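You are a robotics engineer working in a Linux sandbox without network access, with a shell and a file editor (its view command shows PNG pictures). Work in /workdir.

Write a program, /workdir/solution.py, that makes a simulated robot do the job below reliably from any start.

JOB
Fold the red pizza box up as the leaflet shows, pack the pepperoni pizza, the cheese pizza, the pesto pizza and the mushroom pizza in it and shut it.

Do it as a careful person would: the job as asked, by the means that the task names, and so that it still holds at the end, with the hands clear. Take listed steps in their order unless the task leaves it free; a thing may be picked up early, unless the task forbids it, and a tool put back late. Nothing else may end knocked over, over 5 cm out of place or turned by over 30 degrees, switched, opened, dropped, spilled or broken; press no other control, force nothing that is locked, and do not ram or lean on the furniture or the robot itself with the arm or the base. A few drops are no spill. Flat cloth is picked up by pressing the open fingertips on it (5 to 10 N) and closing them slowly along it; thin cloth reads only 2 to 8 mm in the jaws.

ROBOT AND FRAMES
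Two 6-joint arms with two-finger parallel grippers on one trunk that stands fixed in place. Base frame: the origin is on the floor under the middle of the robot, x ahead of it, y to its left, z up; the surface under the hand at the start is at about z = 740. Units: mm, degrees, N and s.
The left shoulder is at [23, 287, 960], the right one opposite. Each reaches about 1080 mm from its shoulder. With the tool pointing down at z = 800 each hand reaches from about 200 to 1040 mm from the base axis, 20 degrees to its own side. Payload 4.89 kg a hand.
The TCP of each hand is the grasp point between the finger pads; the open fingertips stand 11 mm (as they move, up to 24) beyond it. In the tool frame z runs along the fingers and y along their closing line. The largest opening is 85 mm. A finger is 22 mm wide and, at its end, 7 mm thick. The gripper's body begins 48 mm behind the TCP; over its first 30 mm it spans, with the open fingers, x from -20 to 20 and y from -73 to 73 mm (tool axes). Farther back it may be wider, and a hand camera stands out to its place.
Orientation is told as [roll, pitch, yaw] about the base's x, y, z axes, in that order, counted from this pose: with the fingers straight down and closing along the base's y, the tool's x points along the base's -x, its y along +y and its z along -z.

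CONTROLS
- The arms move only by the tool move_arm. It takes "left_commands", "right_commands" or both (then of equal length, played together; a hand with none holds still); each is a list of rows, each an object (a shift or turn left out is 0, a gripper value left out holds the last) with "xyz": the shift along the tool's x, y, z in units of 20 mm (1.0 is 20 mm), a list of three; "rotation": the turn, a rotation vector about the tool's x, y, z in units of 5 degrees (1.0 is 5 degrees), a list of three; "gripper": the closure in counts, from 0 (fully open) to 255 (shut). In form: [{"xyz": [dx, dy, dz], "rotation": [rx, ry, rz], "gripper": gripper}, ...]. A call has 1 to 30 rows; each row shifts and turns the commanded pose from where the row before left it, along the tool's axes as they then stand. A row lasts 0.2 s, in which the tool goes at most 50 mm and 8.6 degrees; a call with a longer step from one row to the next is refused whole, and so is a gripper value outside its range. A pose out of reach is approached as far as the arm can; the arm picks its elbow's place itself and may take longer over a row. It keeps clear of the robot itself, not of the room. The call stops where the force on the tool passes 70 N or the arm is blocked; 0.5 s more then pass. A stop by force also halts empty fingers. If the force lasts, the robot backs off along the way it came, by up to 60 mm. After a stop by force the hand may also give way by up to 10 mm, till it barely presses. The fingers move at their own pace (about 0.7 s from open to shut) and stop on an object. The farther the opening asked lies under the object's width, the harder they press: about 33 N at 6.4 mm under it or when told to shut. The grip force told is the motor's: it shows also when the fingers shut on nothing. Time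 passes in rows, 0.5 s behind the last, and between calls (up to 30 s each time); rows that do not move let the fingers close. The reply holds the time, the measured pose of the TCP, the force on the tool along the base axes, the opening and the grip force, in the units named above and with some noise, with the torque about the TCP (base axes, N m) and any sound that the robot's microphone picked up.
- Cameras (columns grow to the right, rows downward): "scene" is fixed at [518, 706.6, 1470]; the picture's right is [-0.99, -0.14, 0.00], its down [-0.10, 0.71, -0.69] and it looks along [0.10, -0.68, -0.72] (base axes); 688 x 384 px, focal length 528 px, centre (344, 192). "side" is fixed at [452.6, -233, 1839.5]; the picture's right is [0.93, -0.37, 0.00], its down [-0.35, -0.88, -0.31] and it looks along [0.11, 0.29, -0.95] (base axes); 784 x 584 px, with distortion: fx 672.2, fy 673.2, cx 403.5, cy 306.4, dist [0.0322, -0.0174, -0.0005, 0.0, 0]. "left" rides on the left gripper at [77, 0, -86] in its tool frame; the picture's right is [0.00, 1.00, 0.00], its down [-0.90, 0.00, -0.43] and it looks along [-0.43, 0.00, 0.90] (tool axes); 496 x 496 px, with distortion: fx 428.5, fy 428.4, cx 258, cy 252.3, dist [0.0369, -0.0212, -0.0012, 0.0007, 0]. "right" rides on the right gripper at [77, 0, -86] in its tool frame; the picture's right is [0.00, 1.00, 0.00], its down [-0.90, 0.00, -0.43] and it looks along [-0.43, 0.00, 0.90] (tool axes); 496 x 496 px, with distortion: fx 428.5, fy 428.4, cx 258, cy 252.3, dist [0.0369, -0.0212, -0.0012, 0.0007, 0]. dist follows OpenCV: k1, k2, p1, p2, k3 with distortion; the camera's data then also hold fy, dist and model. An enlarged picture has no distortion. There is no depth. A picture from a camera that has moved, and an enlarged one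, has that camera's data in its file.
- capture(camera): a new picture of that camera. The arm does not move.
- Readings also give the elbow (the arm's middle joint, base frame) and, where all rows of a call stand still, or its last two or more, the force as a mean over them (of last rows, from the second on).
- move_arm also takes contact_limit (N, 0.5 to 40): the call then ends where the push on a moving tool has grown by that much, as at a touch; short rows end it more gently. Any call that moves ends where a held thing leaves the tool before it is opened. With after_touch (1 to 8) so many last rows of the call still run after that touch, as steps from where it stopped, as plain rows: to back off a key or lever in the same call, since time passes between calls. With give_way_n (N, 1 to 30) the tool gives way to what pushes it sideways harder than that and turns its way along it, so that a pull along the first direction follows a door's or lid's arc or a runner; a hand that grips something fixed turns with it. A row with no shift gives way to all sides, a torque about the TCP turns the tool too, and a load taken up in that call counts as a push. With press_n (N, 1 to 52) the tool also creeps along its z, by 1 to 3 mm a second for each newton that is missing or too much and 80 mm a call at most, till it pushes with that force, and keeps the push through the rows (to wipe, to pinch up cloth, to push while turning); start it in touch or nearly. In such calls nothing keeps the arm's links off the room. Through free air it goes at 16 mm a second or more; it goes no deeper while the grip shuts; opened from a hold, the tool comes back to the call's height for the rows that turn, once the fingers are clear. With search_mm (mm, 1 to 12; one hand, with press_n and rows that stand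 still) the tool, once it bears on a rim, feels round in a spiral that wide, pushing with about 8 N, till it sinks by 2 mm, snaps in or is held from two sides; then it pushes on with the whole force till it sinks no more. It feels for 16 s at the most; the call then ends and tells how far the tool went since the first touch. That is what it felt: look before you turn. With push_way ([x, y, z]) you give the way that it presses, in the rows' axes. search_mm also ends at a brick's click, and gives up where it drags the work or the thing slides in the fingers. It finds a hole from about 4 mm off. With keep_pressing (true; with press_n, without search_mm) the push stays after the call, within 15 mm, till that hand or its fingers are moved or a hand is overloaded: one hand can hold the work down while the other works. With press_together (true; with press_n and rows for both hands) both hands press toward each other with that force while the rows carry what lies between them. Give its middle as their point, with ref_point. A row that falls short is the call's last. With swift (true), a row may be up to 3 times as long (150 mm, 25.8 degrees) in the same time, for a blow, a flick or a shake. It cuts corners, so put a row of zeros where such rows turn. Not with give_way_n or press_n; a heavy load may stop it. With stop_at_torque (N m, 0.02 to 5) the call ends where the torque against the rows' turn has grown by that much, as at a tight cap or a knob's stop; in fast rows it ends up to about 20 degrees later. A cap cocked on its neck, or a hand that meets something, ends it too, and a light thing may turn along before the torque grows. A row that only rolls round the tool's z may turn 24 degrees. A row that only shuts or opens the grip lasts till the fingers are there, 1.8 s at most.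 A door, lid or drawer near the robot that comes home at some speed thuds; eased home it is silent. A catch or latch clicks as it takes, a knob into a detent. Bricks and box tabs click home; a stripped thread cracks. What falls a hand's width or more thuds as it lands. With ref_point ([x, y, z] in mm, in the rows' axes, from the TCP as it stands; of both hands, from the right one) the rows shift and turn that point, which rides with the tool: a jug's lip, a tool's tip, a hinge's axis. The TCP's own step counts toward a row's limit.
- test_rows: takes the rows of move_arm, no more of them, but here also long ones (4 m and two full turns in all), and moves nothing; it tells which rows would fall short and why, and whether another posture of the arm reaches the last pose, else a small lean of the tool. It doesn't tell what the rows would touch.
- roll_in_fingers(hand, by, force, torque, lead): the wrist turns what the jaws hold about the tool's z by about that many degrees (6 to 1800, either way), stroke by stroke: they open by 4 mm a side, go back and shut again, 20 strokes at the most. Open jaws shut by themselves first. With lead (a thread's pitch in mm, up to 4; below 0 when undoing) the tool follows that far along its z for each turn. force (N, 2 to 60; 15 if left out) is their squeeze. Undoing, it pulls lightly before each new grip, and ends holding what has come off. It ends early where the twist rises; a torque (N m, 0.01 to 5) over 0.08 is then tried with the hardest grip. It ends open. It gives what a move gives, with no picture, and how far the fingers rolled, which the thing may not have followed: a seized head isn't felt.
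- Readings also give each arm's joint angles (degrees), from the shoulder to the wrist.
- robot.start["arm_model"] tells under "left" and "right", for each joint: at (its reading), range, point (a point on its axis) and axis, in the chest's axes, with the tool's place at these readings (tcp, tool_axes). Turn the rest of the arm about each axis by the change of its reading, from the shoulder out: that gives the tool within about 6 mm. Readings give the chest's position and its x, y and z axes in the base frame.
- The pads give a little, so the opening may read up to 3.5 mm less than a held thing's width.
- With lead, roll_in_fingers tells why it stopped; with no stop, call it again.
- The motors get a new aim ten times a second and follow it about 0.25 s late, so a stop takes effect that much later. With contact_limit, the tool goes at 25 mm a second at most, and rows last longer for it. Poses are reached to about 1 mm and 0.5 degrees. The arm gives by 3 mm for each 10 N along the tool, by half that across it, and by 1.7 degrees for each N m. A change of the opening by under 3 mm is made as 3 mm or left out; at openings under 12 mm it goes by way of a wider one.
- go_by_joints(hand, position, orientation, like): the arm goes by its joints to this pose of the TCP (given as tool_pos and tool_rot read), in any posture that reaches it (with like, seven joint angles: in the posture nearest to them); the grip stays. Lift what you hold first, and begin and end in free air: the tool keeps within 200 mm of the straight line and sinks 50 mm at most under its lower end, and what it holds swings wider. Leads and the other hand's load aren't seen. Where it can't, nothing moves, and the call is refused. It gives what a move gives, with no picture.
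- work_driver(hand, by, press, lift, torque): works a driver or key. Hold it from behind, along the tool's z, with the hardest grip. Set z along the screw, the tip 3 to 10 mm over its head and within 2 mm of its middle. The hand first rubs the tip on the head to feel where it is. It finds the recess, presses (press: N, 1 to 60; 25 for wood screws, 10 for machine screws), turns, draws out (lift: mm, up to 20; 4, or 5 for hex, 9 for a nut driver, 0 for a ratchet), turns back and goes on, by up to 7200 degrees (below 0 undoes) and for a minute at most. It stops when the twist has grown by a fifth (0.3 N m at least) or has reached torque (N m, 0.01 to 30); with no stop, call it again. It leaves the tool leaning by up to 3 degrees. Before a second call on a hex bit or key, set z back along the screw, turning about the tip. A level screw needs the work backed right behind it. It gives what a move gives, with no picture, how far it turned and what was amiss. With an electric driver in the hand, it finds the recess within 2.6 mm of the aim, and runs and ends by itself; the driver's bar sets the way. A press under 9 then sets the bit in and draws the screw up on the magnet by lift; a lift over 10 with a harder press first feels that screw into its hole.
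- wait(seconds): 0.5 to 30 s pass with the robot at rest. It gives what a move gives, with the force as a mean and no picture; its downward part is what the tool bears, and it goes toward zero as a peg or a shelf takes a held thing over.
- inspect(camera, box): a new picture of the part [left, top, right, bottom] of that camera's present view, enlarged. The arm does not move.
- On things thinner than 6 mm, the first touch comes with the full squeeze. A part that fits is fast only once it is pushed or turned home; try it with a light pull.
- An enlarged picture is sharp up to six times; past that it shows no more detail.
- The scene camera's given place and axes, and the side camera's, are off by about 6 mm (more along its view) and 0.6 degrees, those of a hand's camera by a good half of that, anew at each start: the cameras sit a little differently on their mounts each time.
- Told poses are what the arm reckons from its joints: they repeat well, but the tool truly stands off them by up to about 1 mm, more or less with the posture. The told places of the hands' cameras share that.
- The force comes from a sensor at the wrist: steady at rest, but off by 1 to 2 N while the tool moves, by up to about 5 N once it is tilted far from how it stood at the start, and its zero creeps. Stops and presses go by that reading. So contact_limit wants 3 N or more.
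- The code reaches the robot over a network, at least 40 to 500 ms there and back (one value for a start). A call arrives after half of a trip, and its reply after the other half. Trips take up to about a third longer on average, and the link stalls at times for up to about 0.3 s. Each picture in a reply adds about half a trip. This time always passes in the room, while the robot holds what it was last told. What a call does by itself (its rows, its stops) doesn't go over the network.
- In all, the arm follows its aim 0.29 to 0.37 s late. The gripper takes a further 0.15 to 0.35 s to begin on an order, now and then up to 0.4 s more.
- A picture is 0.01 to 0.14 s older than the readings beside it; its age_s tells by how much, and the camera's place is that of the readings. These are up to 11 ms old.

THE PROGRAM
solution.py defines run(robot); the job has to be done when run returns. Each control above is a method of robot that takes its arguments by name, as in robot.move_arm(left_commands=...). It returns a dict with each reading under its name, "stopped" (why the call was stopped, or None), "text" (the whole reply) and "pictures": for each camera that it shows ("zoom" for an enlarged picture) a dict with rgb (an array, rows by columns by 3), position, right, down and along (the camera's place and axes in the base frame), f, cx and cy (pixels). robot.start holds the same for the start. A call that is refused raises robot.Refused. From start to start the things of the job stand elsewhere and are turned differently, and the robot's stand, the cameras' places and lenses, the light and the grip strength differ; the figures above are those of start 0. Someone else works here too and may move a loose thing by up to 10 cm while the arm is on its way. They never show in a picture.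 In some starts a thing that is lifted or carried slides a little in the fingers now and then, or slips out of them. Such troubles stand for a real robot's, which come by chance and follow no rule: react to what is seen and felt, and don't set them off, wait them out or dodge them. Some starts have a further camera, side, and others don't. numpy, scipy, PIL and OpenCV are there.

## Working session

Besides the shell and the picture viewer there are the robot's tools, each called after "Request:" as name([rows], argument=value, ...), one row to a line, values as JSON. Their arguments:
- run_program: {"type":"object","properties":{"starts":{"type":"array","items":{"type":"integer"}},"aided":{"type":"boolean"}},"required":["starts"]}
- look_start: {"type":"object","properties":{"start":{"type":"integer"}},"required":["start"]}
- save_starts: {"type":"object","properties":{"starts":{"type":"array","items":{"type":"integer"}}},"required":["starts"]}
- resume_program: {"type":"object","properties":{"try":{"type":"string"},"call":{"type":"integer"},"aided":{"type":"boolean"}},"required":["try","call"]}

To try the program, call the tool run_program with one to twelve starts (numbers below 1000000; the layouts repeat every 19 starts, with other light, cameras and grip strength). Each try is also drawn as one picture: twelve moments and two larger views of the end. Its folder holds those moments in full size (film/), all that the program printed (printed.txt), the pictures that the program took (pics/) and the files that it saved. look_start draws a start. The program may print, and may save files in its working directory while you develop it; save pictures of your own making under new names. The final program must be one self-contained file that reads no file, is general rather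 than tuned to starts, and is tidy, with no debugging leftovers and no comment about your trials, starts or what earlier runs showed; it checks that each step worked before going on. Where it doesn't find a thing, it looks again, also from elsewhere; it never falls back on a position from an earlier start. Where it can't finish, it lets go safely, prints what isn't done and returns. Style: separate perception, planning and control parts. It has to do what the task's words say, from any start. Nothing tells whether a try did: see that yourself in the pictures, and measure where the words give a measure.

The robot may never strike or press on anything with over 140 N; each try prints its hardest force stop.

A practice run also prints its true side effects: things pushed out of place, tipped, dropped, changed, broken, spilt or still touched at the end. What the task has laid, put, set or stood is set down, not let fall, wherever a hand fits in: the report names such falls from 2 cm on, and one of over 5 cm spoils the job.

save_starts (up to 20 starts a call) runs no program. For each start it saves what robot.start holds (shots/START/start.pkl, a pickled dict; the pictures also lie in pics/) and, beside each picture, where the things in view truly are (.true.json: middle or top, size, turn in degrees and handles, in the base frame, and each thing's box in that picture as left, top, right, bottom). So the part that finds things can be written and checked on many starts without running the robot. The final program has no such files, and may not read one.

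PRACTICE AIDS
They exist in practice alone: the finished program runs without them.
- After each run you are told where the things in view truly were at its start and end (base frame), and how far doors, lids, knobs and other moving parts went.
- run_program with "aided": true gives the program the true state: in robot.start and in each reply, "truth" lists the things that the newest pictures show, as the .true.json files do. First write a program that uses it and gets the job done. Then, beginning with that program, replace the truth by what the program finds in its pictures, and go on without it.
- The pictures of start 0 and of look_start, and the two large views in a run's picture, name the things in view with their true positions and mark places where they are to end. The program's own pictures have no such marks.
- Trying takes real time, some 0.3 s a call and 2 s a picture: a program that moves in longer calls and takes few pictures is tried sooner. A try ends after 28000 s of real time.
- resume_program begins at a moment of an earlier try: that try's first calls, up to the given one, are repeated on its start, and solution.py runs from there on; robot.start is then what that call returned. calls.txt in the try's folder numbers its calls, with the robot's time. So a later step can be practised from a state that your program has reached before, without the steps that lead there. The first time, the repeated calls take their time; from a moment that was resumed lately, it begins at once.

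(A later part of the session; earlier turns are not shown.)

Request:
run_program(starts=[274,277,278,279,280,282,283,285,287,289,291,296])

```text
start 274: the program ran to its end; ended at 1115 s after 423 calls; force stops 0; side effects: none; picture: runs/085_start274/film.png
truly, at the start (base frame, mm): red pizza box middle [462.0, -62.0, 741.0], turned -90.0 degrees; pepperoni pizza middle [421.0, -425.0, 753.0], turned -59.0 degrees; red pizza box inside top [464.0, -62.0, 743.0], turned -90.0 degrees; cheese pizza middle [466.0, -500.0, 753.0], turned -19.0 degrees; pesto pizza middle [496.0, -379.0, 753.0], turned 21.0 degrees; mushroom pizza middle [542.0, -454.0, 753.0], turned 61.0 degrees; red pizza box back wall middle [569.0, -63.0, 741.0], turned to -0.0 degrees (shut 90.0, open 0.0); red pizza box left back ear middle [569.0, 39.0, 741.0], turned to 0.0 degrees (shut 90.0, open 0.0); red pizza box lid middle [671.0, -63.0, 741.0], turned to 0.0 degrees (shut 90.0, open 0.0); red pizza box right back ear middle [568.0, -165.0, 741.0], turned to 0.0 degrees (shut 90.0, open 0.0); red pizza box left side middle [463.0, 40.0, 741.0], turned to 0.0 degrees (shut 90.0, open 0.0); red pizza box left lid wing middle [675.0, 29.0, 741.0], turned to 0.0 degrees (shut 90.0, open 0.0); red pizza box right side middle [462.0, -165.0, 741.0], turned to 0.0 degrees (shut 90.0, open 0.0); red pizza box right lid wing middle [674.0, -156.0, 741.0], turned to 0.0 degrees (shut 90.0, open 0.0); pizza project tray middle [481.0, -440.0, 748.0], turned -59.0 degrees; red pizza box front wall middle [355.0, -62.0, 741.0], turned to -0.0 degrees (shut 90.0, open 0.0)
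truly, at the end (base frame, mm): red pizza box middle [587.0, 34.0, 741.0], turned -1.0 degrees; pepperoni pizza middle [618.0, 66.0, 751.0], turned -59.0 degrees; red pizza box inside top [587.0, 35.0, 743.0], turned -1.0 degrees; cheese pizza middle [556.0, 68.0, 751.0], turned -38.0 degrees; pesto pizza middle [616.0, 3.0, 751.0], turned 21.0 degrees; mushroom pizza middle [555.0, 3.0, 751.0], turned 53.0 degrees; red pizza box left lid wing middle [511.0, 40.0, 764.0], turned to 92.7 degrees (shut 90.0, open 0.0); red pizza box left side middle [506.0, 35.0, 762.0], turned to 89.4 degrees (shut 90.0, open 0.0); red pizza box lid middle [588.0, 41.0, 780.0], turned to 94.6 degrees (shut 90.0, open 0.0); red pizza box left back ear middle [531.0, 118.0, 762.0], turned to 89.3 degrees (shut 90.0, open 0.0); red pizza box left front ear middle [530.0, -49.0, 762.0], turned to 89.5 degrees (shut 90.0, open 0.0); red pizza box wall top middle [586.0, -50.0, 782.0], turned to 91.2 degrees (shut 90.0, open 0.0); red pizza box back wall middle [589.0, 121.0, 762.0], turned to 87.0 degrees (shut 90.0, open 0.0); red pizza box lid flap middle [586.0, -42.0, 762.0], turned to 84.8 degrees (shut 90.0, open 0.0); red pizza box inner wall middle [586.0, -46.0, 762.0], turned to 87.9 degrees (shut 90.0, open 0.0); red pizza box front wall middle [586.0, -53.0, 762.0], turned to 89.3 degrees (shut 90.0, open 0.0)
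truly, parts that move: red pizza box back wall turns from 90 (shut) to 0 (open) degrees: -0 at the start, -0 to 90.6 on the way, 87 at the end; red pizza box left back ear turns from 90 (shut) to 0 (open) degrees: 0 at the start, -28.2 to 150.8 on the way, 89.3 at the end; red pizza box lid turns from 90 (shut) to 0 (open) degrees: 0 at the start, -4.4 to 94.6 on the way, 94.6 at the end; red pizza box right back ear turns from 90 (shut) to 0 (open) degrees: 0 at the start, -20.9 to 151.2 on the way, 89.3 at the end; red pizza box left side turns from 90 (shut) to 0 (open) degrees: 0 at the start, 0 to 146.6 on the way, 89.4 at the end; red pizza box left lid wing turns from 90 (shut) to 0 (open) degrees: 0 at the start, -0.1 to 156.9 on the way, 92.7 at the end; red pizza box right side turns from 90 (shut) to 0 (open) degrees: 0 at the start, 0 to 143.4 on the way, 89.4 at the end; red pizza box right lid wing turns from 90 (shut) to 0 (open) degrees: 0 at the start, 0 to 167.2 on the way, 88.8 at the end
The box is folded, packed and shut.

start 277: the program ran to its end; ended at 1066 s after 390 calls; force stops 0; side effects: none; picture: runs/085_start277/film.png
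truly, at the start (base frame, mm): red pizza box middle [436.0, 72.0, 741.0], turned -39.0 degrees; pepperoni pizza middle [543.0, -338.0, 753.0], turned 34.0 degrees; red pizza box inside top [437.0, 74.0, 743.0], turned -39.0 degrees; cheese pizza middle [616.0, -288.0, 753.0], turned 74.0 degrees; pesto pizza middle [494.0, -265.0, 753.0], turned 114.0 degrees; mushroom pizza middle [567.0, -216.0, 753.0], turned 154.0 degrees; red pizza box right back ear middle [582.0, 91.0, 741.0], turned to 0.0 degrees (shut 90.0, open 0.0); red pizza box right side middle [515.0, 8.0, 741.0], turned to 0.0 degrees (shut 90.0, open 0.0); pizza project tray middle [555.0, -277.0, 748.0], turned 34.0 degrees; red pizza box back wall middle [503.0, 156.0, 741.0], turned to -0.0 degrees (shut 90.0, open 0.0); red pizza box right lid wing middle [641.0, 179.0, 741.0], turned to 0.0 degrees (shut 90.0, open 0.0); red pizza box right front ear middle [447.0, -76.0, 741.0], turned to -0.0 degrees (shut 90.0, open 0.0); red pizza box lid middle [567.0, 235.0, 741.0], turned to 0.0 degrees (shut 90.0, open 0.0); red pizza box front wall middle [368.0, -11.0, 741.0], turned to -0.0 degrees (shut 90.0, open 0.0); red pizza box wall top middle [353.0, -30.0, 741.0], turned to -0.0 degrees (shut 90.0, open 0.0); red pizza box left back ear middle [424.0, 219.0, 741.0], turned to 0.0 degrees (shut 90.0, open 0.0)
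truly, at the end (base frame, mm): red pizza box middle [587.0, 74.0, 741.0], turned -1.0 degrees; pepperoni pizza middle [618.0, 107.0, 751.0], turned 34.0 degrees; red pizza box inside top [587.0, 75.0, 743.0], turned -1.0 degrees; cheese pizza middle [556.0, 108.0, 751.0], turned 73.0 degrees; pesto pizza middle [617.0, 43.0, 751.0], turned 114.0 degrees; mushroom pizza middle [554.0, 43.0, 751.0], turned 154.0 degrees; red pizza box left lid wing middle [510.0, 80.0, 765.0], turned to 90.9 degrees (shut 90.0, open 0.0); red pizza box left side middle [505.0, 75.0, 762.0], turned to 89.3 degrees (shut 90.0, open 0.0); red pizza box lid middle [587.0, 81.0, 781.0], turned to 94.3 degrees (shut 90.0, open 0.0); red pizza box left back ear middle [530.0, 158.0, 762.0], turned to 89.3 degrees (shut 90.0, open 0.0); red pizza box left front ear middle [529.0, -9.0, 762.0], turned to 89.5 degrees (shut 90.0, open 0.0); red pizza box wall top middle [585.0, -10.0, 783.0], turned to 90.1 degrees (shut 90.0, open 0.0); red pizza box lid flap middle [586.0, -2.0, 763.0], turned to 85.2 degrees (shut 90.0, open 0.0); red pizza box inner wall middle [585.0, -6.0, 762.0], turned to 88.9 degrees (shut 90.0, open 0.0); red pizza box back wall middle [588.0, 161.0, 762.0], turned to 87.0 degrees (shut 90.0, open 0.0); red pizza box front wall middle [585.0, -13.0, 762.0], turned to 89.3 degrees (shut 90.0, open 0.0)
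truly, parts that move: red pizza box right back ear turns from 90 (shut) to 0 (open) degrees: 0 at the start, -26.4 to 150 on the way, 89.3 at the end; red pizza box right side turns from 90 (shut) to 0 (open) degrees: 0 at the start, 0 to 145.4 on the way, 89.3 at the end; red pizza box back wall turns from 90 (shut) to 0 (open) degrees: -0 at the start, -0 to 90.6 on the way, 87 at the end; red pizza box right lid wing turns from 90 (shut) to 0 (open) degrees: 0 at the start, 0 to 160 on the way, 91.2 at the end; red pizza box right front ear turns from 90 (shut) to 0 (open) degrees: -0 at the start, -26.5 to 151.2 on the way, 89.5 at the end; red pizza box lid turns from 90 (shut) to 0 (open) degrees: 0 at the start, -4 to 94.3 on the way, 94.3 at the end; red pizza box front wall turns from 90 (shut) to 0 (open) degrees: -0 at the start, -0 to 90.7 on the way, 89.3 at the end; red pizza box wall top turns from 90 (shut) to 0 (open) degrees: -0 at the start, -0 to 97.8 on the way, 90.1 at the end
The box is folded, packed and shut.

start 278: the program ran to its end; ended at 1268 s after 470 calls; force stops 0; side effects: none; picture: runs/085_start278/film.png
truly, at the start (base frame, mm): red pizza box middle [542.0, 34.0, 741.0], turned -84.0 degrees; pepperoni pizza middle [675.0, -300.0, 753.0], turned -165.0 degrees; red pizza box inside top [544.0, 34.0, 743.0], turned -84.0 degrees; cheese pizza middle [590.0, -323.0, 753.0], turned -125.0 degrees; pesto pizza middle [697.0, -385.0, 753.0], turned -85.0 degrees; mushroom pizza middle [612.0, -408.0, 753.0], turned -45.0 degrees; red pizza box right side middle [553.0, -68.0, 741.0], turned to 0.0 degrees (shut 90.0, open 0.0); red pizza box back wall middle [649.0, 45.0, 741.0], turned to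 -0.0 degrees (shut 90.0, open 0.0); red pizza box right back ear middle [659.0, -57.0, 741.0], turned to 0.0 degrees (shut 90.0, open 0.0); red pizza box front wall middle [436.0, 22.0, 741.0], turned to -0.0 degrees (shut 90.0, open 0.0); red pizza box left side middle [532.0, 135.0, 741.0], turned to 0.0 degrees (shut 90.0, open 0.0); red pizza box right front ear middle [445.0, -79.0, 741.0], turned to -0.0 degrees (shut 90.0, open 0.0); red pizza box wall top middle [412.0, 20.0, 741.0], turned to -0.0 degrees (shut 90.0, open 0.0); red pizza box left back ear middle [638.0, 146.0, 741.0], turned to 0.0 degrees (shut 90.0, open 0.0); red pizza box inner wall middle [389.0, 18.0, 741.0], turned to -0.0 degrees (shut 90.0, open 0.0); red pizza box left front ear middle [424.0, 124.0, 741.0], turned to -0.0 degrees (shut 90.0, open 0.0)
truly, at the end (base frame, mm): red pizza box middle [589.0, 37.0, 741.0], turned -3.0 degrees; pepperoni pizza middle [621.0, 69.0, 751.0], turned -135.0 degrees; red pizza box inside top [590.0, 38.0, 743.0], turned -3.0 degrees; cheese pizza middle [561.0, 73.0, 751.0], turned -85.0 degrees; pesto pizza middle [618.0, 5.0, 751.0], turned -45.0 degrees; mushroom pizza middle [555.0, 7.0, 751.0], turned -35.0 degrees; red pizza box left lid wing middle [513.0, 46.0, 766.0], turned to 89.9 degrees (shut 90.0, open 0.0); red pizza box left side middle [508.0, 41.0, 762.0], turned to 89.1 degrees (shut 90.0, open 0.0); red pizza box lid middle [590.0, 44.0, 782.0], turned to 93.6 degrees (shut 90.0, open 0.0); red pizza box left back ear middle [536.0, 123.0, 762.0], turned to 89.3 degrees (shut 90.0, open 0.0); red pizza box left front ear middle [529.0, -43.0, 762.0], turned to 89.5 degrees (shut 90.0, open 0.0); red pizza box wall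 top middle [585.0, -47.0, 783.0], turned to 90.7 degrees (shut 90.0, open 0.0); red pizza box lid flap middle [585.0, -39.0, 765.0], turned to 85.8 degrees (shut 90.0, open 0.0); red pizza box back wall middle [594.0, 124.0, 762.0], turned to 86.9 degrees (shut 90.0, open 0.0); red pizza box inner wall middle [585.0, -43.0, 762.0], turned to 88.3 degrees (shut 90.0, open 0.0); red pizza box front wall middle [584.0, -50.0, 762.0], turned to 89.3 degrees (shut 90.0, open 0.0)
truly, parts that move: red pizza box right side turns from 90 (shut) to 0 (open) degrees: 0 at the start, 0 to 143.8 on the way, 89.1 at the end; red pizza box back wall turns from 90 (shut) to 0 (open) degrees: -0 at the start, -0.1 to 90.6 on the way, 86.9 at the end; red pizza box right back ear turns from 90 (shut) to 0 (open) degrees: 0 at the start, -22 to 150.6 on the way, 89.3 at the end; red pizza box front wall turns from 90 (shut) to 0 (open) degrees: -0 at the start, -0 to 90.7 on the way, 89.3 at the end; red pizza box left side turns from 90 (shut) to 0 (open) degrees: 0 at the start, -0.1 to 146.6 on the way, 89.1 at the end; red pizza box right front ear turns from 90 (shut) to 0 (open) degrees: -0 at the start, -22 to 149.8 on the way, 89.5 at the end; red pizza box wall top turns from 90 (shut) to 0 (open) degrees: -0 at the start, -0 to 97.7 on the way, 90.7 at the end; red pizza box left back ear turns from 90 (shut) to 0 (open) degrees: 0 at the start, -28.4 to 154.2 on the way, 89.3 at the end
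The box is folded, packed and shut.

start 279: the program ran to its end; ended at 1115 s after 382 calls; force stops 0; side effects: none; picture: runs/085_start279/film.png
truly, at the start (base frame, mm): red pizza box middle [598.0, 55.0, 741.0], turned -18.0 degrees; pepperoni pizza middle [675.0, -328.0, 753.0], turned 92.0 degrees; red pizza box inside top [599.0, 57.0, 743.0], turned -18.0 degrees; cheese pizza middle [671.0, -240.0, 753.0], turned 132.0 degrees; pesto pizza middle [587.0, -332.0, 753.0], turned 172.0 degrees; mushroom pizza middle [583.0, -244.0, 753.0], turned -148.0 degrees; red pizza box right side middle [695.0, 23.0, 741.0], turned to 0.0 degrees (shut 90.0, open 0.0); red pizza box back wall middle [631.0, 157.0, 741.0], turned to -0.0 degrees (shut 90.0, open 0.0); red pizza box right back ear middle [728.0, 125.0, 741.0], turned to 0.0 degrees (shut 90.0, open 0.0); red pizza box left side middle [501.0, 87.0, 741.0], turned to 0.0 degrees (shut 90.0, open 0.0); red pizza box front wall middle [565.0, -47.0, 741.0], turned to -0.0 degrees (shut 90.0, open 0.0); red pizza box left back ear middle [534.0, 188.0, 741.0], turned to 0.0 degrees (shut 90.0, open 0.0); red pizza box right front ear middle [661.0, -80.0, 741.0], turned to -0.0 degrees (shut 90.0, open 0.0); red pizza box wall top middle [557.0, -70.0, 741.0], turned to -0.0 degrees (shut 90.0, open 0.0); red pizza box lid middle [663.0, 254.0, 741.0], turned to 0.0 degrees (shut 90.0, open 0.0); red pizza box right lid wing middle [752.0, 228.0, 741.0], turned to 0.0 degrees (shut 90.0, open 0.0)
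truly, at the end (base frame, mm): red pizza box middle [591.0, 38.0, 741.0], turned -1.0 degrees; pepperoni pizza middle [623.0, 69.0, 751.0], turned 112.0 degrees; red pizza box inside top [591.0, 39.0, 743.0], turned -1.0 degrees; cheese pizza middle [562.0, 70.0, 751.0], turned 153.0 degrees; pesto pizza middle [622.0, 5.0, 751.0], turned -178.0 degrees; mushroom pizza middle [561.0, 5.0, 751.0], turned -145.0 degrees; red pizza box left lid wing middle [517.0, 43.0, 765.0], turned to 98.1 degrees (shut 90.0, open 0.0); red pizza box left side middle [510.0, 39.0, 762.0], turned to 89.3 degrees (shut 90.0, open 0.0); red pizza box lid middle [592.0, 45.0, 781.0], turned to 94.1 degrees (shut 90.0, open 0.0); red pizza box left back ear middle [534.0, 122.0, 762.0], turned to 89.3 degrees (shut 90.0, open 0.0); red pizza box wall top middle [590.0, -46.0, 782.0], turned to 91.1 degrees (shut 90.0, open 0.0); red pizza box left front ear middle [534.0, -45.0, 762.0], turned to 89.5 degrees (shut 90.0, open 0.0); red pizza box lid flap middle [590.0, -38.0, 763.0], turned to 85.4 degrees (shut 90.0, open 0.0); red pizza box inner wall middle [590.0, -42.0, 762.0], turned to 88.0 degrees (shut 90.0, open 0.0); red pizza box back wall middle [593.0, 125.0, 762.0], turned to 87.1 degrees (shut 90.0, open 0.0); red pizza box front wall middle [590.0, -49.0, 762.0], turned to 89.3 degrees (shut 90.0, open 0.0)
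truly, parts that move: red pizza box right side turns from 90 (shut) to 0 (open) degrees: 0 at the start, 0 to 144.4 on the way, 89.3 at the end; red pizza box back wall turns from 90 (shut) to 0 (open) degrees: -0 at the start, -0 to 90.6 on the way, 87.1 at the end; red pizza box right back ear turns from 90 (shut) to 0 (open) degrees: 0 at the start, -23.7 to 148.6 on the way, 89.3 at the end; red pizza box left side turns from 90 (shut) to 0 (open) degrees: 0 at the start, 0 to 146.5 on the way, 89.3 at the end; red pizza box front wall turns from 90 (shut) to 0 (open) degrees: -0 at the start, -0 to 90.7 on the way, 89.3 at the end; red pizza box left back ear turns from 90 (shut) to 0 (open) degrees: 0 at the start, -27.9 to 152.3 on the way, 89.3 at the end; red pizza box right front ear turns from 90 (shut) to 0 (open) degrees: -0 at the start, -23.7 to 152.6 on the way, 89.5 at the end; red pizza box wall top turns from 90 (shut) to 0 (open) degrees: -0 at the start, -0 to 98 on the way, 91.1 at the end
The box is folded, packed and shut.

start 280: the program ran to its end; ended at 1182 s after 420 calls; force stops 0; side effects: none; picture: runs/085_start280/film.png
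truly, at the start (base frame, mm): red pizza box middle [427.0, -2.0, 741.0], turned -107.0 degrees; pepperoni pizza middle [446.0, -328.0, 753.0], turned 1.0 degrees; red pizza box inside top [429.0, -3.0, 743.0], turned -107.0 degrees; cheese pizza middle [534.0, -326.0, 753.0], turned 41.0 degrees; pesto pizza middle [444.0, -240.0, 753.0], turned 81.0 degrees; mushroom pizza middle [532.0, -238.0, 753.0], turned 121.0 degrees; red pizza box left back ear middle [558.0, 65.0, 741.0], turned to 0.0 degrees (shut 90.0, open 0.0); red pizza box back wall middle [530.0, -33.0, 741.0], turned to -0.0 degrees (shut 90.0, open 0.0); red pizza box left side middle [456.0, 96.0, 741.0], turned to 0.0 degrees (shut 90.0, open 0.0); red pizza box left lid wing middle [657.0, 26.0, 741.0], turned to 0.0 degrees (shut 90.0, open 0.0); red pizza box lid middle [628.0, -62.0, 741.0], turned to 0.0 degrees (shut 90.0, open 0.0); pizza project tray middle [489.0, -283.0, 748.0], turned 1.0 degrees; red pizza box right back ear middle [500.0, -130.0, 741.0], turned to 0.0 degrees (shut 90.0, open 0.0); red pizza box left front ear middle [352.0, 126.0, 741.0], turned to -0.0 degrees (shut 90.0, open 0.0); red pizza box right lid wing middle [604.0, -151.0, 741.0], turned to 0.0 degrees (shut 90.0, open 0.0); red pizza box lid flap middle [721.0, -89.0, 741.0], turned to 0.0 degrees (shut 90.0, open 0.0)
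truly, at the end (base frame, mm): red pizza box middle [588.0, 30.0, 741.0], turned -1.0 degrees; pepperoni pizza middle [619.0, 61.0, 751.0], turned 1.0 degrees; red pizza box inside top [588.0, 32.0, 743.0], turned -1.0 degrees; cheese pizza middle [558.0, 62.0, 751.0], turned 41.0 degrees; pesto pizza middle [618.0, -3.0, 751.0], turned 81.0 degrees; mushroom pizza middle [556.0, -1.0, 751.0], turned 122.0 degrees; red pizza box left lid wing middle [512.0, 35.0, 766.0], turned to 92.9 degrees (shut 90.0, open 0.0); red pizza box left side middle [506.0, 31.0, 762.0], turned to 89.2 degrees (shut 90.0, open 0.0); red pizza box lid middle [588.0, 37.0, 781.0], turned to 93.8 degrees (shut 90.0, open 0.0); red pizza box left back ear middle [530.0, 114.0, 762.0], turned to 89.3 degrees (shut 90.0, open 0.0); red pizza box wall top middle [587.0, -54.0, 783.0], turned to 90.1 degrees (shut 90.0, open 0.0); red pizza box left front ear middle [531.0, -53.0, 762.0], turned to 89.5 degrees (shut 90.0, open 0.0); red pizza box lid flap middle [587.0, -45.0, 764.0], turned to 85.6 degrees (shut 90.0, open 0.0); red pizza box back wall middle [589.0, 118.0, 762.0], turned to 87.0 degrees (shut 90.0, open 0.0); red pizza box inner wall middle [587.0, -50.0, 762.0], turned to 88.9 degrees (shut 90.0, open 0.0); red pizza box front wall middle [587.0, -57.0, 762.0], turned to 89.3 degrees (shut 90.0, open 0.0)
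truly, parts that move: red pizza box left back ear turns from 90 (shut) to 0 (open) degrees: 0 at the start, -32.9 to 149.8 on the way, 89.3 at the end; red pizza box back wall turns from 90 (shut) to 0 (open) degrees: -0 at the start, -0 to 90.6 on the way, 87 at the end; red pizza box left side turns from 90 (shut) to 0 (open) degrees: 0 at the start, 0 to 147.6 on the way, 89.2 at the end; red pizza box left lid wing turns from 90 (shut) to 0 (open) degrees: 0 at the start, -0.1 to 156.8 on the way, 92.9 at the end; red pizza box lid turns from 90 (shut) to 0 (open) degrees: 0 at the start, -2.9 to 93.8 on the way, 93.8 at the end; red pizza box right back ear turns from 90 (shut) to 0 (open) degrees: 0 at the start, -24.6 to 150.4 on the way, 89.3 at the end; red pizza box left front ear turns from 90 (shut) to 0 (open) degrees: -0 at the start, -32.9 to 152.8 on the way, 89.5 at the end; red pizza box right lid wing turns from 90 (shut) to 0 (open) degrees: 0 at the start, -0.1 to 153.8 on the way, 91.3 at the end
The box is folded, packed and shut.

start 282: the program ran to its end; ended at 1041 s after 383 calls; force stops 0; side effects: none; picture: runs/085_start282/film.png
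truly, at the start (base frame, mm): red pizza box middle [653.0, -82.0, 741.0], turned -94.0 degrees; pepperoni pizza middle [777.0, -291.0, 753.0], turned -164.0 degrees; red pizza box inside top [655.0, -82.0, 743.0], turned -94.0 degrees; cheese pizza middle [692.0, -315.0, 753.0], turned -124.0 degrees; pesto pizza middle [801.0, -375.0, 753.0], turned -84.0 degrees; mushroom pizza middle [717.0, -400.0, 753.0], turned -44.0 degrees; red pizza box left front ear middle [552.0, 27.0, 741.0], turned to -0.0 degrees (shut 90.0, open 0.0); red pizza box left side middle [660.0, 20.0, 741.0], turned to 0.0 degrees (shut 90.0, open 0.0); red pizza box front wall middle [546.0, -75.0, 741.0], turned to -0.0 degrees (shut 90.0, open 0.0); red pizza box wall top middle [523.0, -73.0, 741.0], turned to 0.0 degrees (shut 90.0, open 0.0); red pizza box inner wall middle [499.0, -71.0, 741.0], turned to 0.0 degrees (shut 90.0, open 0.0); red pizza box left back ear middle [767.0, 12.0, 741.0], turned to 0.0 degrees (shut 90.0, open 0.0); red pizza box back wall middle [760.0, -89.0, 741.0], turned to -0.0 degrees (shut 90.0, open 0.0); red pizza box right front ear middle [538.0, -176.0, 741.0], turned to -0.0 degrees (shut 90.0, open 0.0); red pizza box right side middle [646.0, -184.0, 741.0], turned to 0.0 degrees (shut 90.0, open 0.0); red pizza box left lid wing middle [871.0, -4.0, 741.0], turned to 0.0 degrees (shut 90.0, open 0.0)
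truly, at the end (base frame, mm): red pizza box middle [586.0, 35.0, 741.0], turned -3.0 degrees; pepperoni pizza middle [622.0, 66.0, 751.0], turned -164.0 degrees; red pizza box inside top [586.0, 37.0, 743.0], turned -3.0 degrees; cheese pizza middle [560.0, 70.0, 751.0], turned -124.0 degrees; pesto pizza middle [619.0, 2.0, 751.0], turned -55.0 degrees; mushroom pizza middle [556.0, 5.0, 751.0], turned -44.0 degrees; red pizza box left lid wing middle [513.0, 44.0, 765.0], turned to 102.3 degrees (shut 90.0, open 0.0); red pizza box left side middle [505.0, 39.0, 762.0], turned to 89.4 degrees (shut 90.0, open 0.0); red pizza box lid middle [587.0, 42.0, 780.0], turned to 94.5 degrees (shut 90.0, open 0.0); red pizza box left back ear middle [532.0, 121.0, 762.0], turned to 89.3 degrees (shut 90.0, open 0.0); red pizza box wall top middle [582.0, -49.0, 782.0], turned to 91.6 degrees (shut 90.0, open 0.0); red pizza box left front ear middle [526.0, -45.0, 762.0], turned to 89.5 degrees (shut 90.0, open 0.0); red pizza box lid flap middle [582.0, -40.0, 762.0], turned to 85.0 degrees (shut 90.0, open 0.0); red pizza box inner wall middle [582.0, -45.0, 762.0], turned to 87.5 degrees (shut 90.0, open 0.0); red pizza box back wall middle [591.0, 122.0, 762.0], turned to 87.1 degrees (shut 90.0, open 0.0); red pizza box front wall middle [582.0, -52.0, 762.0], turned to 89.3 degrees (shut 90.0, open 0.0)
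truly, parts that move: red pizza box left front ear turns from 90 (shut) to 0 (open) degrees: -0 at the start, -27.9 to 151.5 on the way, 89.5 at the end; red pizza box left side turns from 90 (shut) to 0 (open) degrees: 0 at the start, -0.1 to 146.4 on the way, 89.4 at the end; red pizza box front wall turns from 90 (shut) to 0 (open) degrees: -0 at the start, -0 to 90.7 on the way, 89.3 at the end; red pizza box wall top turns from 90 (shut) to 0 (open) degrees: 0 at the start, 0 to 98.2 on the way, 91.6 at the end; red pizza box inner wall turns from 90 (shut) to 0 (open) degrees: 0 at the start, 0 to 109.5 on the way, 87.5 at the end; red pizza box left back ear turns from 90 (shut) to 0 (open) degrees: 0 at the start, -27.9 to 148.8 on the way, 89.3 at the end; red pizza box back wall turns from 90 (shut) to 0 (open) degrees: -0 at the start, -0 to 90.6 on the way, 87.1 at the end; red pizza box right front ear turns from 90 (shut) to 0 (open) degrees: -0 at the start, -22.7 to 150.6 on the way, 89.5 at the end
The box is folded, packed and shut.

start 283: the program ran to its end; ended at 1007 s after 381 calls; force stops 0; side effects: none; picture: runs/085_start283/film.png
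truly, at the start (base frame, mm): red pizza box middle [720.0, -18.0, 741.0], turned 30.0 degrees; pepperoni pizza middle [760.0, -446.0, 753.0], turned 85.0 degrees; red pizza box inside top [719.0, -17.0, 743.0], turned 30.0 degrees; cheese pizza middle [767.0, -358.0, 753.0], turned 125.0 degrees; pesto pizza middle [672.0, -439.0, 753.0], turned 165.0 degrees; mushroom pizza middle [679.0, -351.0, 753.0], turned -155.0 degrees; red pizza box left lid wing middle [533.0, 117.0, 741.0], turned to 0.0 degrees (shut 90.0, open 0.0); red pizza box left back ear middle [579.0, 22.0, 741.0], turned to 0.0 degrees (shut 90.0, open 0.0); red pizza box lid middle [614.0, 162.0, 741.0], turned to 0.0 degrees (shut 90.0, open 0.0); red pizza box back wall middle [666.0, 74.0, 741.0], turned to -0.0 degrees (shut 90.0, open 0.0); pizza project tray middle [719.0, -399.0, 748.0], turned 85.0 degrees; red pizza box lid flap middle [565.0, 246.0, 741.0], turned to 0.0 degrees (shut 90.0, open 0.0); red pizza box left side middle [632.0, -70.0, 741.0], turned to 0.0 degrees (shut 90.0, open 0.0); red pizza box right lid wing middle [693.0, 211.0, 741.0], turned to 0.0 degrees (shut 90.0, open 0.0); red pizza box right back ear middle [754.0, 125.0, 741.0], turned to 0.0 degrees (shut 90.0, open 0.0); red pizza box right side middle [808.0, 34.0, 741.0], turned to 0.0 degrees (shut 90.0, open 0.0)
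truly, at the end (base frame, mm): red pizza box middle [592.0, 40.0, 741.0], turned -1.0 degrees; pepperoni pizza middle [623.0, 72.0, 751.0], turned 105.0 degrees; red pizza box inside top [592.0, 42.0, 743.0], turned -1.0 degrees; cheese pizza middle [560.0, 73.0, 751.0], turned 125.0 degrees; pesto pizza middle [624.0, 8.0, 751.0], turned 156.0 degrees; mushroom pizza middle [559.0, 8.0, 751.0], turned -145.0 degrees; red pizza box left lid wing middle [515.0, 46.0, 764.0], turned to 90.7 degrees (shut 90.0, open 0.0); red pizza box left side middle [510.0, 41.0, 762.0], turned to 89.4 degrees (shut 90.0, open 0.0); red pizza box lid middle [592.0, 47.0, 780.0], turned to 94.6 degrees (shut 90.0, open 0.0); red pizza box left back ear middle [534.0, 124.0, 762.0], turned to 89.3 degrees (shut 90.0, open 0.0); red pizza box left front ear middle [535.0, -43.0, 762.0], turned to 89.5 degrees (shut 90.0, open 0.0); red pizza box wall top middle [591.0, -43.0, 783.0], turned to 90.5 degrees (shut 90.0, open 0.0); red pizza box lid flap middle [591.0, -35.0, 762.0], turned to 84.8 degrees (shut 90.0, open 0.0); red pizza box inner wall middle [591.0, -39.0, 762.0], turned to 88.5 degrees (shut 90.0, open 0.0); red pizza box back wall middle [593.0, 128.0, 762.0], turned to 87.0 degrees (shut 90.0, open 0.0); red pizza box front wall middle [591.0, -47.0, 762.0], turned to 89.3 degrees (shut 90.0, open 0.0)
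truly, parts that move: red pizza box left lid wing turns from 90 (shut) to 0 (open) degrees: 0 at the start, -0.3 to 153.4 on the way, 90.7 at the end; red pizza box left back ear turns from 90 (shut) to 0 (open) degrees: 0 at the start, -27.9 to 150.3 on the way, 89.3 at the end; red pizza box lid turns from 90 (shut) to 0 (open) degrees: 0 at the start, -2.9 to 94.6 on the way, 94.6 at the end; red pizza box back wall turns from 90 (shut) to 0 (open) degrees: -0 at the start, -0 to 90.6 on the way, 87 at the end; red pizza box lid flap turns from 90 (shut) to 0 (open) degrees: 0 at the start, 0 to 99.6 on the way, 84.8 at the end; red pizza box left side turns from 90 (shut) to 0 (open) degrees: 0 at the start, 0 to 146.4 on the way, 89.4 at the end; red pizza box right lid wing turns from 90 (shut) to 0 (open) degrees: 0 at the start, 0 to 151.1 on the way, 89.5 at the end; red pizza box right back ear turns from 90 (shut) to 0 (open) degrees: 0 at the start, -22.3 to 150.1 on the way, 89.3 at the end
The box is folded, packed and shut.

start 285: the program ran to its end; ended at 1100 s after 402 calls; force stops 0; side effects: none; picture: runs/085_start285/film.png
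truly, at the start (base frame, mm): red pizza box middle [496.0, 100.0, 741.0], turned -105.0 degrees; pepperoni pizza middle [626.0, -300.0, 753.0], turned 74.0 degrees; red pizza box inside top [498.0, 99.0, 743.0], turned -105.0 degrees; cheese pizza middle [650.0, -216.0, 753.0], turned 114.0 degrees; pesto pizza middle [541.0, -276.0, 753.0], turned 154.0 degrees; mushroom pizza middle [566.0, -191.0, 753.0], turned -166.0 degrees; red pizza box back wall middle [600.0, 72.0, 741.0], turned to -0.0 degrees (shut 90.0, open 0.0); red pizza box right back ear middle [572.0, -27.0, 741.0], turned to 0.0 degrees (shut 90.0, open 0.0); red pizza box right side middle [469.0, 1.0, 741.0], turned to 0.0 degrees (shut 90.0, open 0.0); red pizza box left back ear middle [626.0, 170.0, 741.0], turned to 0.0 degrees (shut 90.0, open 0.0); red pizza box left side middle [523.0, 198.0, 741.0], turned to 0.0 degrees (shut 90.0, open 0.0); pizza project tray middle [596.0, -246.0, 748.0], turned 74.0 degrees; red pizza box lid middle [698.0, 45.0, 741.0], turned to 0.0 degrees (shut 90.0, open 0.0); red pizza box front wall middle [393.0, 128.0, 741.0], turned to -0.0 degrees (shut 90.0, open 0.0); red pizza box right lid wing middle [676.0, -45.0, 741.0], turned to 0.0 degrees (shut 90.0, open 0.0); red pizza box left lid wing middle [725.0, 133.0, 741.0], turned to 0.0 degrees (shut 90.0, open 0.0)
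truly, at the end (base frame, mm): red pizza box middle [588.0, 85.0, 741.0], turned -2.0 degrees; pepperoni pizza middle [620.0, 117.0, 751.0], turned 105.0 degrees; red pizza box inside top [588.0, 87.0, 743.0], turned -2.0 degrees; cheese pizza middle [558.0, 120.0, 751.0], turned 134.0 degrees; pesto pizza middle [617.0, 53.0, 751.0], turned -155.0 degrees; mushroom pizza middle [555.0, 55.0, 751.0], turned -166.0 degrees; red pizza box left lid wing middle [512.0, 92.0, 765.0], turned to 94.1 degrees (shut 90.0, open 0.0); red pizza box left side middle [506.0, 88.0, 762.0], turned to 89.3 degrees (shut 90.0, open 0.0); red pizza box lid middle [588.0, 92.0, 781.0], turned to 94.1 degrees (shut 90.0, open 0.0); red pizza box left back ear middle [533.0, 171.0, 762.0], turned to 89.3 degrees (shut 90.0, open 0.0); red pizza box left front ear middle [529.0, 4.0, 762.0], turned to 89.5 degrees (shut 90.0, open 0.0); red pizza box wall top middle [585.0, 1.0, 782.0], turned to 91.2 degrees (shut 90.0, open 0.0); red pizza box lid flap middle [585.0, 10.0, 763.0], turned to 85.3 degrees (shut 90.0, open 0.0); red pizza box back wall middle [591.0, 172.0, 762.0], turned to 87.0 degrees (shut 90.0, open 0.0); red pizza box inner wall middle [585.0, 5.0, 762.0], turned to 87.8 degrees (shut 90.0, open 0.0); red pizza box front wall middle [585.0, -2.0, 762.0], turned to 89.3 degrees (shut 90.0, open 0.0)
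truly, parts that move: red pizza box back wall turns from 90 (shut) to 0 (open) degrees: -0 at the start, -0 to 90.6 on the way, 87 at the end; red pizza box right back ear turns from 90 (shut) to 0 (open) degrees: 0 at the start, -24.8 to 151.6 on the way, 89.3 at the end; red pizza box right side turns from 90 (shut) to 0 (open) degrees: 0 at the start, 0 to 144.8 on the way, 89.3 at the end; red pizza box left back ear turns from 90 (shut) to 0 (open) degrees: 0 at the start, -27.9 to 155.9 on the way, 89.3 at the end; red pizza box left side turns from 90 (shut) to 0 (open) degrees: 0 at the start, 0 to 146.3 on the way, 89.3 at the end; red pizza box lid turns from 90 (shut) to 0 (open) degrees: 0 at the start, -4.1 to 94.1 on the way, 94.1 at the end; red pizza box front wall turns from 90 (shut) to 0 (open) degrees: -0 at the start, -0 to 90.7 on the way, 89.3 at the end; red pizza box right lid wing turns from 90 (shut) to 0 (open) degrees: 0 at the start, 0 to 150.6 on the way, 89.4 at the end
The box is folded, packed and shut.

start 287: the program ran to its end; ended at 1177 s after 406 calls; force stops 0; side effects: none; picture: runs/085_start287/film.png
truly, at the start (base frame, mm): red pizza box middle [475.0, -31.0, 741.0], turned -51.0 degrees; pepperoni pizza middle [450.0, -464.0, 753.0], turned 18.0 degrees; red pizza box inside top [476.0, -30.0, 743.0], turned -51.0 degrees; cheese pizza middle [534.0, -438.0, 753.0], turned 58.0 degrees; pesto pizza middle [423.0, -381.0, 753.0], turned 98.0 degrees; mushroom pizza middle [507.0, -354.0, 753.0], turned 138.0 degrees; red pizza box right side middle [539.0, -110.0, 741.0], turned to 0.0 degrees (shut 90.0, open 0.0); red pizza box front wall middle [391.0, -98.0, 741.0], turned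 to -0.0 degrees (shut 90.0, open 0.0); red pizza box wall top middle [373.0, -113.0, 741.0], turned to -0.0 degrees (shut 90.0, open 0.0); red pizza box right front ear middle [455.0, -178.0, 741.0], turned to -0.0 degrees (shut 90.0, open 0.0); red pizza box left side middle [410.0, 49.0, 741.0], turned to 0.0 degrees (shut 90.0, open 0.0); red pizza box back wall middle [558.0, 37.0, 741.0], turned to -0.0 degrees (shut 90.0, open 0.0); red pizza box inner wall middle [355.0, -128.0, 741.0], turned to 0.0 degrees (shut 90.0, open 0.0); pizza project tray middle [479.0, -409.0, 748.0], turned 18.0 degrees; red pizza box left front ear middle [326.0, -20.0, 741.0], turned to -0.0 degrees (shut 90.0, open 0.0); red pizza box right back ear middle [622.0, -43.0, 741.0], turned to 0.0 degrees (shut 90.0, open 0.0)
truly, at the end (base frame, mm): red pizza box middle [594.0, 29.0, 741.0], turned -6.0 degrees; pepperoni pizza middle [623.0, 60.0, 751.0], turned 28.0 degrees; red pizza box inside top [594.0, 31.0, 743.0], turned -6.0 degrees; cheese pizza middle [563.0, 67.0, 751.0], turned 98.0 degrees; pesto pizza middle [616.0, -2.0, 751.0], turned 98.0 degrees; mushroom pizza middle [555.0, 4.0, 751.0], turned 168.0 degrees; red pizza box left lid wing middle [520.0, 42.0, 765.0], turned to 98.2 degrees (shut 90.0, open 0.0); red pizza box left side middle [513.0, 38.0, 762.0], turned to 89.3 degrees (shut 90.0, open 0.0); red pizza box lid middle [595.0, 36.0, 781.0], turned to 94.2 degrees (shut 90.0, open 0.0); red pizza box left back ear middle [544.0, 118.0, 762.0], turned to 89.3 degrees (shut 90.0, open 0.0); red pizza box left front ear middle [530.0, -48.0, 762.0], turned to 89.5 degrees (shut 90.0, open 0.0); red pizza box wall top middle [585.0, -54.0, 782.0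], turned to 91.0 degrees (shut 90.0, open 0.0); red pizza box lid flap middle [586.0, -45.0, 763.0], turned to 85.3 degrees (shut 90.0, open 0.0); red pizza box inner wall middle [586.0, -50.0, 762.0], turned to 88.0 degrees (shut 90.0, open 0.0); red pizza box back wall middle [603.0, 117.0, 762.0], turned to 87.0 degrees (shut 90.0, open 0.0); red pizza box front wall middle [585.0, -57.0, 762.0], turned to 89.3 degrees (shut 90.0, open 0.0)
truly, parts that move: red pizza box right side turns from 90 (shut) to 0 (open) degrees: 0 at the start, 0 to 144.4 on the way, 89.3 at the end; red pizza box front wall turns from 90 (shut) to 0 (open) degrees: -0 at the start, -0 to 90.7 on the way, 89.3 at the end; red pizza box wall top turns from 90 (shut) to 0 (open) degrees: -0 at the start, -0 to 97.9 on the way, 91 at the end; red pizza box right front ear turns from 90 (shut) to 0 (open) degrees: -0 at the start, -23.6 to 149.1 on the way, 89.5 at the end; red pizza box left side turns from 90 (shut) to 0 (open) degrees: 0 at the start, 0 to 147.8 on the way, 89.3 at the end; red pizza box back wall turns from 90 (shut) to 0 (open) degrees: -0 at the start, -0 to 90.7 on the way, 87 at the end; red pizza box inner wall turns from 90 (shut) to 0 (open) degrees: 0 at the start, -1.5 to 108.6 on the way, 88 at the end; red pizza box left front ear turns from 90 (shut) to 0 (open) degrees: -0 at the start, -33.7 to 154.4 on the way, 89.5 at the end
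The box is folded, packed and shut.

start 289: the program ran to its end; ended at 1030 s after 388 calls; force stops 0; side effects: none; picture: runs/085_start289/film.png
truly, at the start (base frame, mm): red pizza box middle [659.0, 80.0, 741.0], turned -84.0 degrees; pepperoni pizza middle [767.0, -308.0, 753.0], turned 42.0 degrees; red pizza box inside top [661.0, 80.0, 743.0], turned -84.0 degrees; cheese pizza middle [833.0, -250.0, 753.0], turned 82.0 degrees; pesto pizza middle [709.0, -243.0, 753.0], turned 122.0 degrees; mushroom pizza middle [774.0, -184.0, 753.0], turned 162.0 degrees; red pizza box left front ear middle [541.0, 170.0, 741.0], turned to -0.0 degrees (shut 90.0, open 0.0); red pizza box left side middle [649.0, 181.0, 741.0], turned to 0.0 degrees (shut 90.0, open 0.0); red pizza box front wall middle [552.0, 69.0, 741.0], turned to -0.0 degrees (shut 90.0, open 0.0); red pizza box wall top middle [529.0, 67.0, 741.0], turned to 0.0 degrees (shut 90.0, open 0.0); red pizza box inner wall middle [505.0, 64.0, 741.0], turned to 0.0 degrees (shut 90.0, open 0.0); red pizza box left back ear middle [755.0, 191.0, 741.0], turned to 0.0 degrees (shut 90.0, open 0.0); red pizza box back wall middle [766.0, 90.0, 741.0], turned to -0.0 degrees (shut 90.0, open 0.0); red pizza box right front ear middle [561.0, -33.0, 741.0], turned to -0.0 degrees (shut 90.0, open 0.0); red pizza box right side middle [669.0, -22.0, 741.0], turned to 0.0 degrees (shut 90.0, open 0.0); pizza project tray middle [771.0, -246.0, 748.0], turned 42.0 degrees
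truly, at the end (base frame, mm): red pizza box middle [586.0, 47.0, 741.0], turned -4.0 degrees; pepperoni pizza middle [619.0, 76.0, 751.0], turned 13.0 degrees; red pizza box inside top [586.0, 49.0, 743.0], turned -4.0 degrees; cheese pizza middle [558.0, 82.0, 751.0], turned 102.0 degrees; pesto pizza middle [614.0, 14.0, 751.0], turned 122.0 degrees; mushroom pizza middle [552.0, 19.0, 751.0], turned 162.0 degrees; red pizza box left lid wing middle [510.0, 57.0, 765.0], turned to 91.1 degrees (shut 90.0, open 0.0); red pizza box left side middle [504.0, 53.0, 762.0], turned to 89.3 degrees (shut 90.0, open 0.0); red pizza box lid middle [586.0, 54.0, 781.0], turned to 94.1 degrees (shut 90.0, open 0.0); red pizza box left back ear middle [533.0, 135.0, 762.0], turned to 89.3 degrees (shut 90.0, open 0.0); red pizza box wall top middle [580.0, -36.0, 782.0], turned to 90.8 degrees (shut 90.0, open 0.0); red pizza box left front ear middle [524.0, -32.0, 762.0], turned to 89.5 degrees (shut 90.0, open 0.0); red pizza box lid flap middle [581.0, -28.0, 763.0], turned to 85.3 degrees (shut 90.0, open 0.0); red pizza box inner wall middle [580.0, -32.0, 762.0], turned to 88.3 degrees (shut 90.0, open 0.0); red pizza box back wall middle [592.0, 135.0, 762.0], turned to 87.0 degrees (shut 90.0, open 0.0); red pizza box front wall middle [580.0, -39.0, 762.0], turned to 89.3 degrees (shut 90.0, open 0.0)
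truly, parts that move: red pizza box left front ear turns from 90 (shut) to 0 (open) degrees: -0 at the start, -28.5 to 152.8 on the way, 89.5 at the end; red pizza box left side turns from 90 (shut) to 0 (open) degrees: 0 at the start, -0.1 to 146.6 on the way, 89.3 at the end; red pizza box front wall turns from 90 (shut) to 0 (open) degrees: -0 at the start, -0 to 90.7 on the way, 89.3 at the end; red pizza box wall top turns from 90 (shut) to 0 (open) degrees: 0 at the start, 0 to 98.1 on the way, 90.8 at the end; red pizza box inner wall turns from 90 (shut) to 0 (open) degrees: 0 at the start, -1.4 to 101.9 on the way, 88.3 at the end; red pizza box left back ear turns from 90 (shut) to 0 (open) degrees: 0 at the start, -28.5 to 149.9 on the way, 89.3 at the end; red pizza box back wall turns from 90 (shut) to 0 (open) degrees: -0 at the start, -0.1 to 90.6 on the way, 87 at the end; red pizza box right front ear turns from 90 (shut) to 0 (open) degrees: -0 at the start, -25.1 to 148.2 on the way, 89.5 at the end
The box is folded, packed and shut.

start 291: the program ran to its end; ended at 1014 s after 397 calls; force stops 0; side effects: none; picture: runs/085_start291/film.png
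truly, at the start (base frame, mm): red pizza box middle [708.0, 99.0, 741.0], turned 46.0 degrees; pepperoni pizza middle [784.0, -296.0, 753.0], turned 159.0 degrees; red pizza box inside top [707.0, 101.0, 743.0], turned 46.0 degrees; cheese pizza middle [702.0, -264.0, 753.0], turned -161.0 degrees; pesto pizza middle [752.0, -378.0, 753.0], turned -121.0 degrees; mushroom pizza middle [670.0, -346.0, 753.0], turned -81.0 degrees; red pizza box back wall middle [631.0, 174.0, 741.0], turned to -0.0 degrees (shut 90.0, open 0.0); red pizza box left back ear middle [560.0, 101.0, 741.0], turned to 0.0 degrees (shut 90.0, open 0.0); red pizza box left side middle [637.0, 26.0, 741.0], turned to 0.0 degrees (shut 90.0, open 0.0); red pizza box right back ear middle [703.0, 247.0, 741.0], turned to 0.0 degrees (shut 90.0, open 0.0); red pizza box right side middle [779.0, 173.0, 741.0], turned to 0.0 degrees (shut 90.0, open 0.0); pizza project tray middle [727.0, -321.0, 748.0], turned 159.0 degrees; red pizza box lid middle [558.0, 246.0, 741.0], turned to 0.0 degrees (shut 90.0, open 0.0); red pizza box front wall middle [785.0, 25.0, 741.0], turned to -0.0 degrees (shut 90.0, open 0.0); red pizza box left lid wing middle [491.0, 181.0, 741.0], turned to 0.0 degrees (shut 90.0, open 0.0); red pizza box right lid wing middle [621.0, 314.0, 741.0], turned to 0.0 degrees (shut 90.0, open 0.0)
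truly, at the end (base frame, mm): red pizza box middle [592.0, 34.0, 741.0], turned 1.0 degrees; pepperoni pizza middle [623.0, 66.0, 751.0], turned -142.0 degrees; red pizza box inside top [592.0, 36.0, 743.0], turned 1.0 degrees; cheese pizza middle [560.0, 66.0, 751.0], turned -111.0 degrees; pesto pizza middle [623.0, 3.0, 751.0], turned -62.0 degrees; mushroom pizza middle [561.0, 2.0, 751.0], turned -32.0 degrees; red pizza box left lid wing middle [515.0, 38.0, 766.0], turned to 91.6 degrees (shut 90.0, open 0.0); red pizza box left side middle [510.0, 33.0, 762.0], turned to 89.2 degrees (shut 90.0, open 0.0); red pizza box lid middle [592.0, 41.0, 781.0], turned to 93.8 degrees (shut 90.0, open 0.0); red pizza box left back ear middle [532.0, 117.0, 762.0], turned to 89.3 degrees (shut 90.0, open 0.0); red pizza box wall top middle [593.0, -50.0, 782.0], turned to 91.0 degrees (shut 90.0, open 0.0); red pizza box left front ear middle [536.0, -50.0, 762.0], turned to 89.5 degrees (shut 90.0, open 0.0); red pizza box lid flap middle [592.0, -41.0, 764.0], turned to 85.6 degrees (shut 90.0, open 0.0); red pizza box inner wall middle [593.0, -46.0, 762.0], turned to 88.0 degrees (shut 90.0, open 0.0); red pizza box front wall middle [593.0, -53.0, 762.0], turned to 89.3 degrees (shut 90.0, open 0.0); red pizza box back wall middle [591.0, 122.0, 762.0], turned to 87.0 degrees (shut 90.0, open 0.0)
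truly, parts that move: red pizza box back wall turns from 90 (shut) to 0 (open) degrees: -0 at the start, -0 to 90.6 on the way, 87 at the end; red pizza box left back ear turns from 90 (shut) to 0 (open) degrees: 0 at the start, -38.8 to 152.5 on the way, 89.3 at the end; red pizza box left side turns from 90 (shut) to 0 (open) degrees: 0 at the start, 0 to 149 on the way, 89.2 at the end; red pizza box right back ear turns from 90 (shut) to 0 (open) degrees: 0 at the start, -23.4 to 150.6 on the way, 89.3 at the end; red pizza box right side turns from 90 (shut) to 0 (open) degrees: 0 at the start, 0 to 144.3 on the way, 89.2 at the end; red pizza box lid turns from 90 (shut) to 0 (open) degrees: 0 at the start, -6.1 to 93.8 on the way, 93.8 at the end; red pizza box front wall turns from 90 (shut) to 0 (open) degrees: -0 at the start, -0 to 90.7 on the way, 89.3 at the end; red pizza box left lid wing turns from 90 (shut) to 0 (open) degrees: 0 at the start, -0.1 to 153.7 on the way, 91.6 at the end
The box is folded, packed and shut.

start 296: the program ran to its end; ended at 1045 s after 395 calls; force stops 0; side effects: none; picture: runs/085_start296/film.png
truly, at the start (base frame, mm): red pizza box middle [436.0, 72.0, 741.0], turned -39.0 degrees; pepperoni pizza middle [543.0, -338.0, 753.0], turned 34.0 degrees; red pizza box inside top [437.0, 74.0, 743.0], turned -39.0 degrees; cheese pizza middle [616.0, -288.0, 753.0], turned 74.0 degrees; pesto pizza middle [494.0, -265.0, 753.0], turned 114.0 degrees; mushroom pizza middle [567.0, -216.0, 753.0], turned 154.0 degrees; pizza project tray middle [555.0, -277.0, 748.0], turned 34.0 degrees; red pizza box back wall middle [503.0, 156.0, 741.0], turned to -0.0 degrees (shut 90.0, open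 0.0); red pizza box right back ear middle [582.0, 91.0, 741.0], turned to 0.0 degrees (shut 90.0, open 0.0); red pizza box lid middle [567.0, 235.0, 741.0], turned to 0.0 degrees (shut 90.0, open 0.0); red pizza box right lid wing middle [641.0, 179.0, 741.0], turned to 0.0 degrees (shut 90.0, open 0.0); red pizza box right side middle [515.0, 8.0, 741.0], turned to 0.0 degrees (shut 90.0, open 0.0); red pizza box left back ear middle [424.0, 219.0, 741.0], turned to 0.0 degrees (shut 90.0, open 0.0); red pizza box left lid wing middle [497.0, 296.0, 741.0], turned to 0.0 degrees (shut 90.0, open 0.0); red pizza box left side middle [356.0, 137.0, 741.0], turned to 0.0 degrees (shut 90.0, open 0.0); red pizza box lid flap middle [629.0, 311.0, 741.0], turned to 0.0 degrees (shut 90.0, open 0.0)
truly, at the end (base frame, mm): red pizza box middle [591.0, 63.0, 741.0], turned -1.0 degrees; pepperoni pizza middle [622.0, 96.0, 751.0], turned 24.0 degrees; red pizza box inside top [591.0, 65.0, 743.0], turned -1.0 degrees; cheese pizza middle [561.0, 97.0, 751.0], turned 94.0 degrees; pesto pizza middle [621.0, 33.0, 751.0], turned 114.0 degrees; mushroom pizza middle [559.0, 33.0, 751.0], turned -171.0 degrees; red pizza box left lid wing middle [514.0, 69.0, 765.0], turned to 89.1 degrees (shut 90.0, open 0.0); red pizza box left side middle [509.0, 65.0, 762.0], turned to 89.3 degrees (shut 90.0, open 0.0); red pizza box lid middle [591.0, 70.0, 781.0], turned to 94.3 degrees (shut 90.0, open 0.0); red pizza box left back ear middle [534.0, 148.0, 762.0], turned to 89.3 degrees (shut 90.0, open 0.0); red pizza box left front ear middle [534.0, -19.0, 762.0], turned to 89.5 degrees (shut 90.0, open 0.0); red pizza box wall top middle [590.0, -20.0, 782.0], turned to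 90.8 degrees (shut 90.0, open 0.0); red pizza box lid flap middle [590.0, -12.0, 762.0], turned to 85.1 degrees (shut 90.0, open 0.0); red pizza box back wall middle [593.0, 151.0, 762.0], turned to 87.0 degrees (shut 90.0, open 0.0); red pizza box inner wall middle [590.0, -16.0, 762.0], turned to 88.2 degrees (shut 90.0, open 0.0); red pizza box front wall middle [590.0, -24.0, 762.0], turned to 89.3 degrees (shut 90.0, open 0.0)
truly, parts that move: red pizza box back wall turns from 90 (shut) to 0 (open) degrees: -0 at the start, -0 to 90.6 on the way, 87 at the end; red pizza box right back ear turns from 90 (shut) to 0 (open) degrees: 0 at the start, -20.3 to 152.5 on the way, 89.3 at the end; red pizza box lid turns from 90 (shut) to 0 (open) degrees: 0 at the start, -3.5 to 94.3 on the way, 94.3 at the end; red pizza box right lid wing turns from 90 (shut) to 0 (open) degrees: 0 at the start, 0 to 159.3 on the way, 91.1 at the end; red pizza box right side turns from 90 (shut) to 0 (open) degrees: 0 at the start, 0 to 143.2 on the way, 89.3 at the end; red pizza box left back ear turns from 90 (shut) to 0 (open) degrees: 0 at the start, -29 to 151.9 on the way, 89.3 at the end; red pizza box left lid wing turns from 90 (shut) to 0 (open) degrees: 0 at the start, -0.1 to 158.5 on the way, 89.1 at the end; red pizza box left side turns from 90 (shut) to 0 (open) degrees: 0 at the start, 0 to 146.7 on the way, 89.3 at the end
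The box is folded, packed and shut.
```

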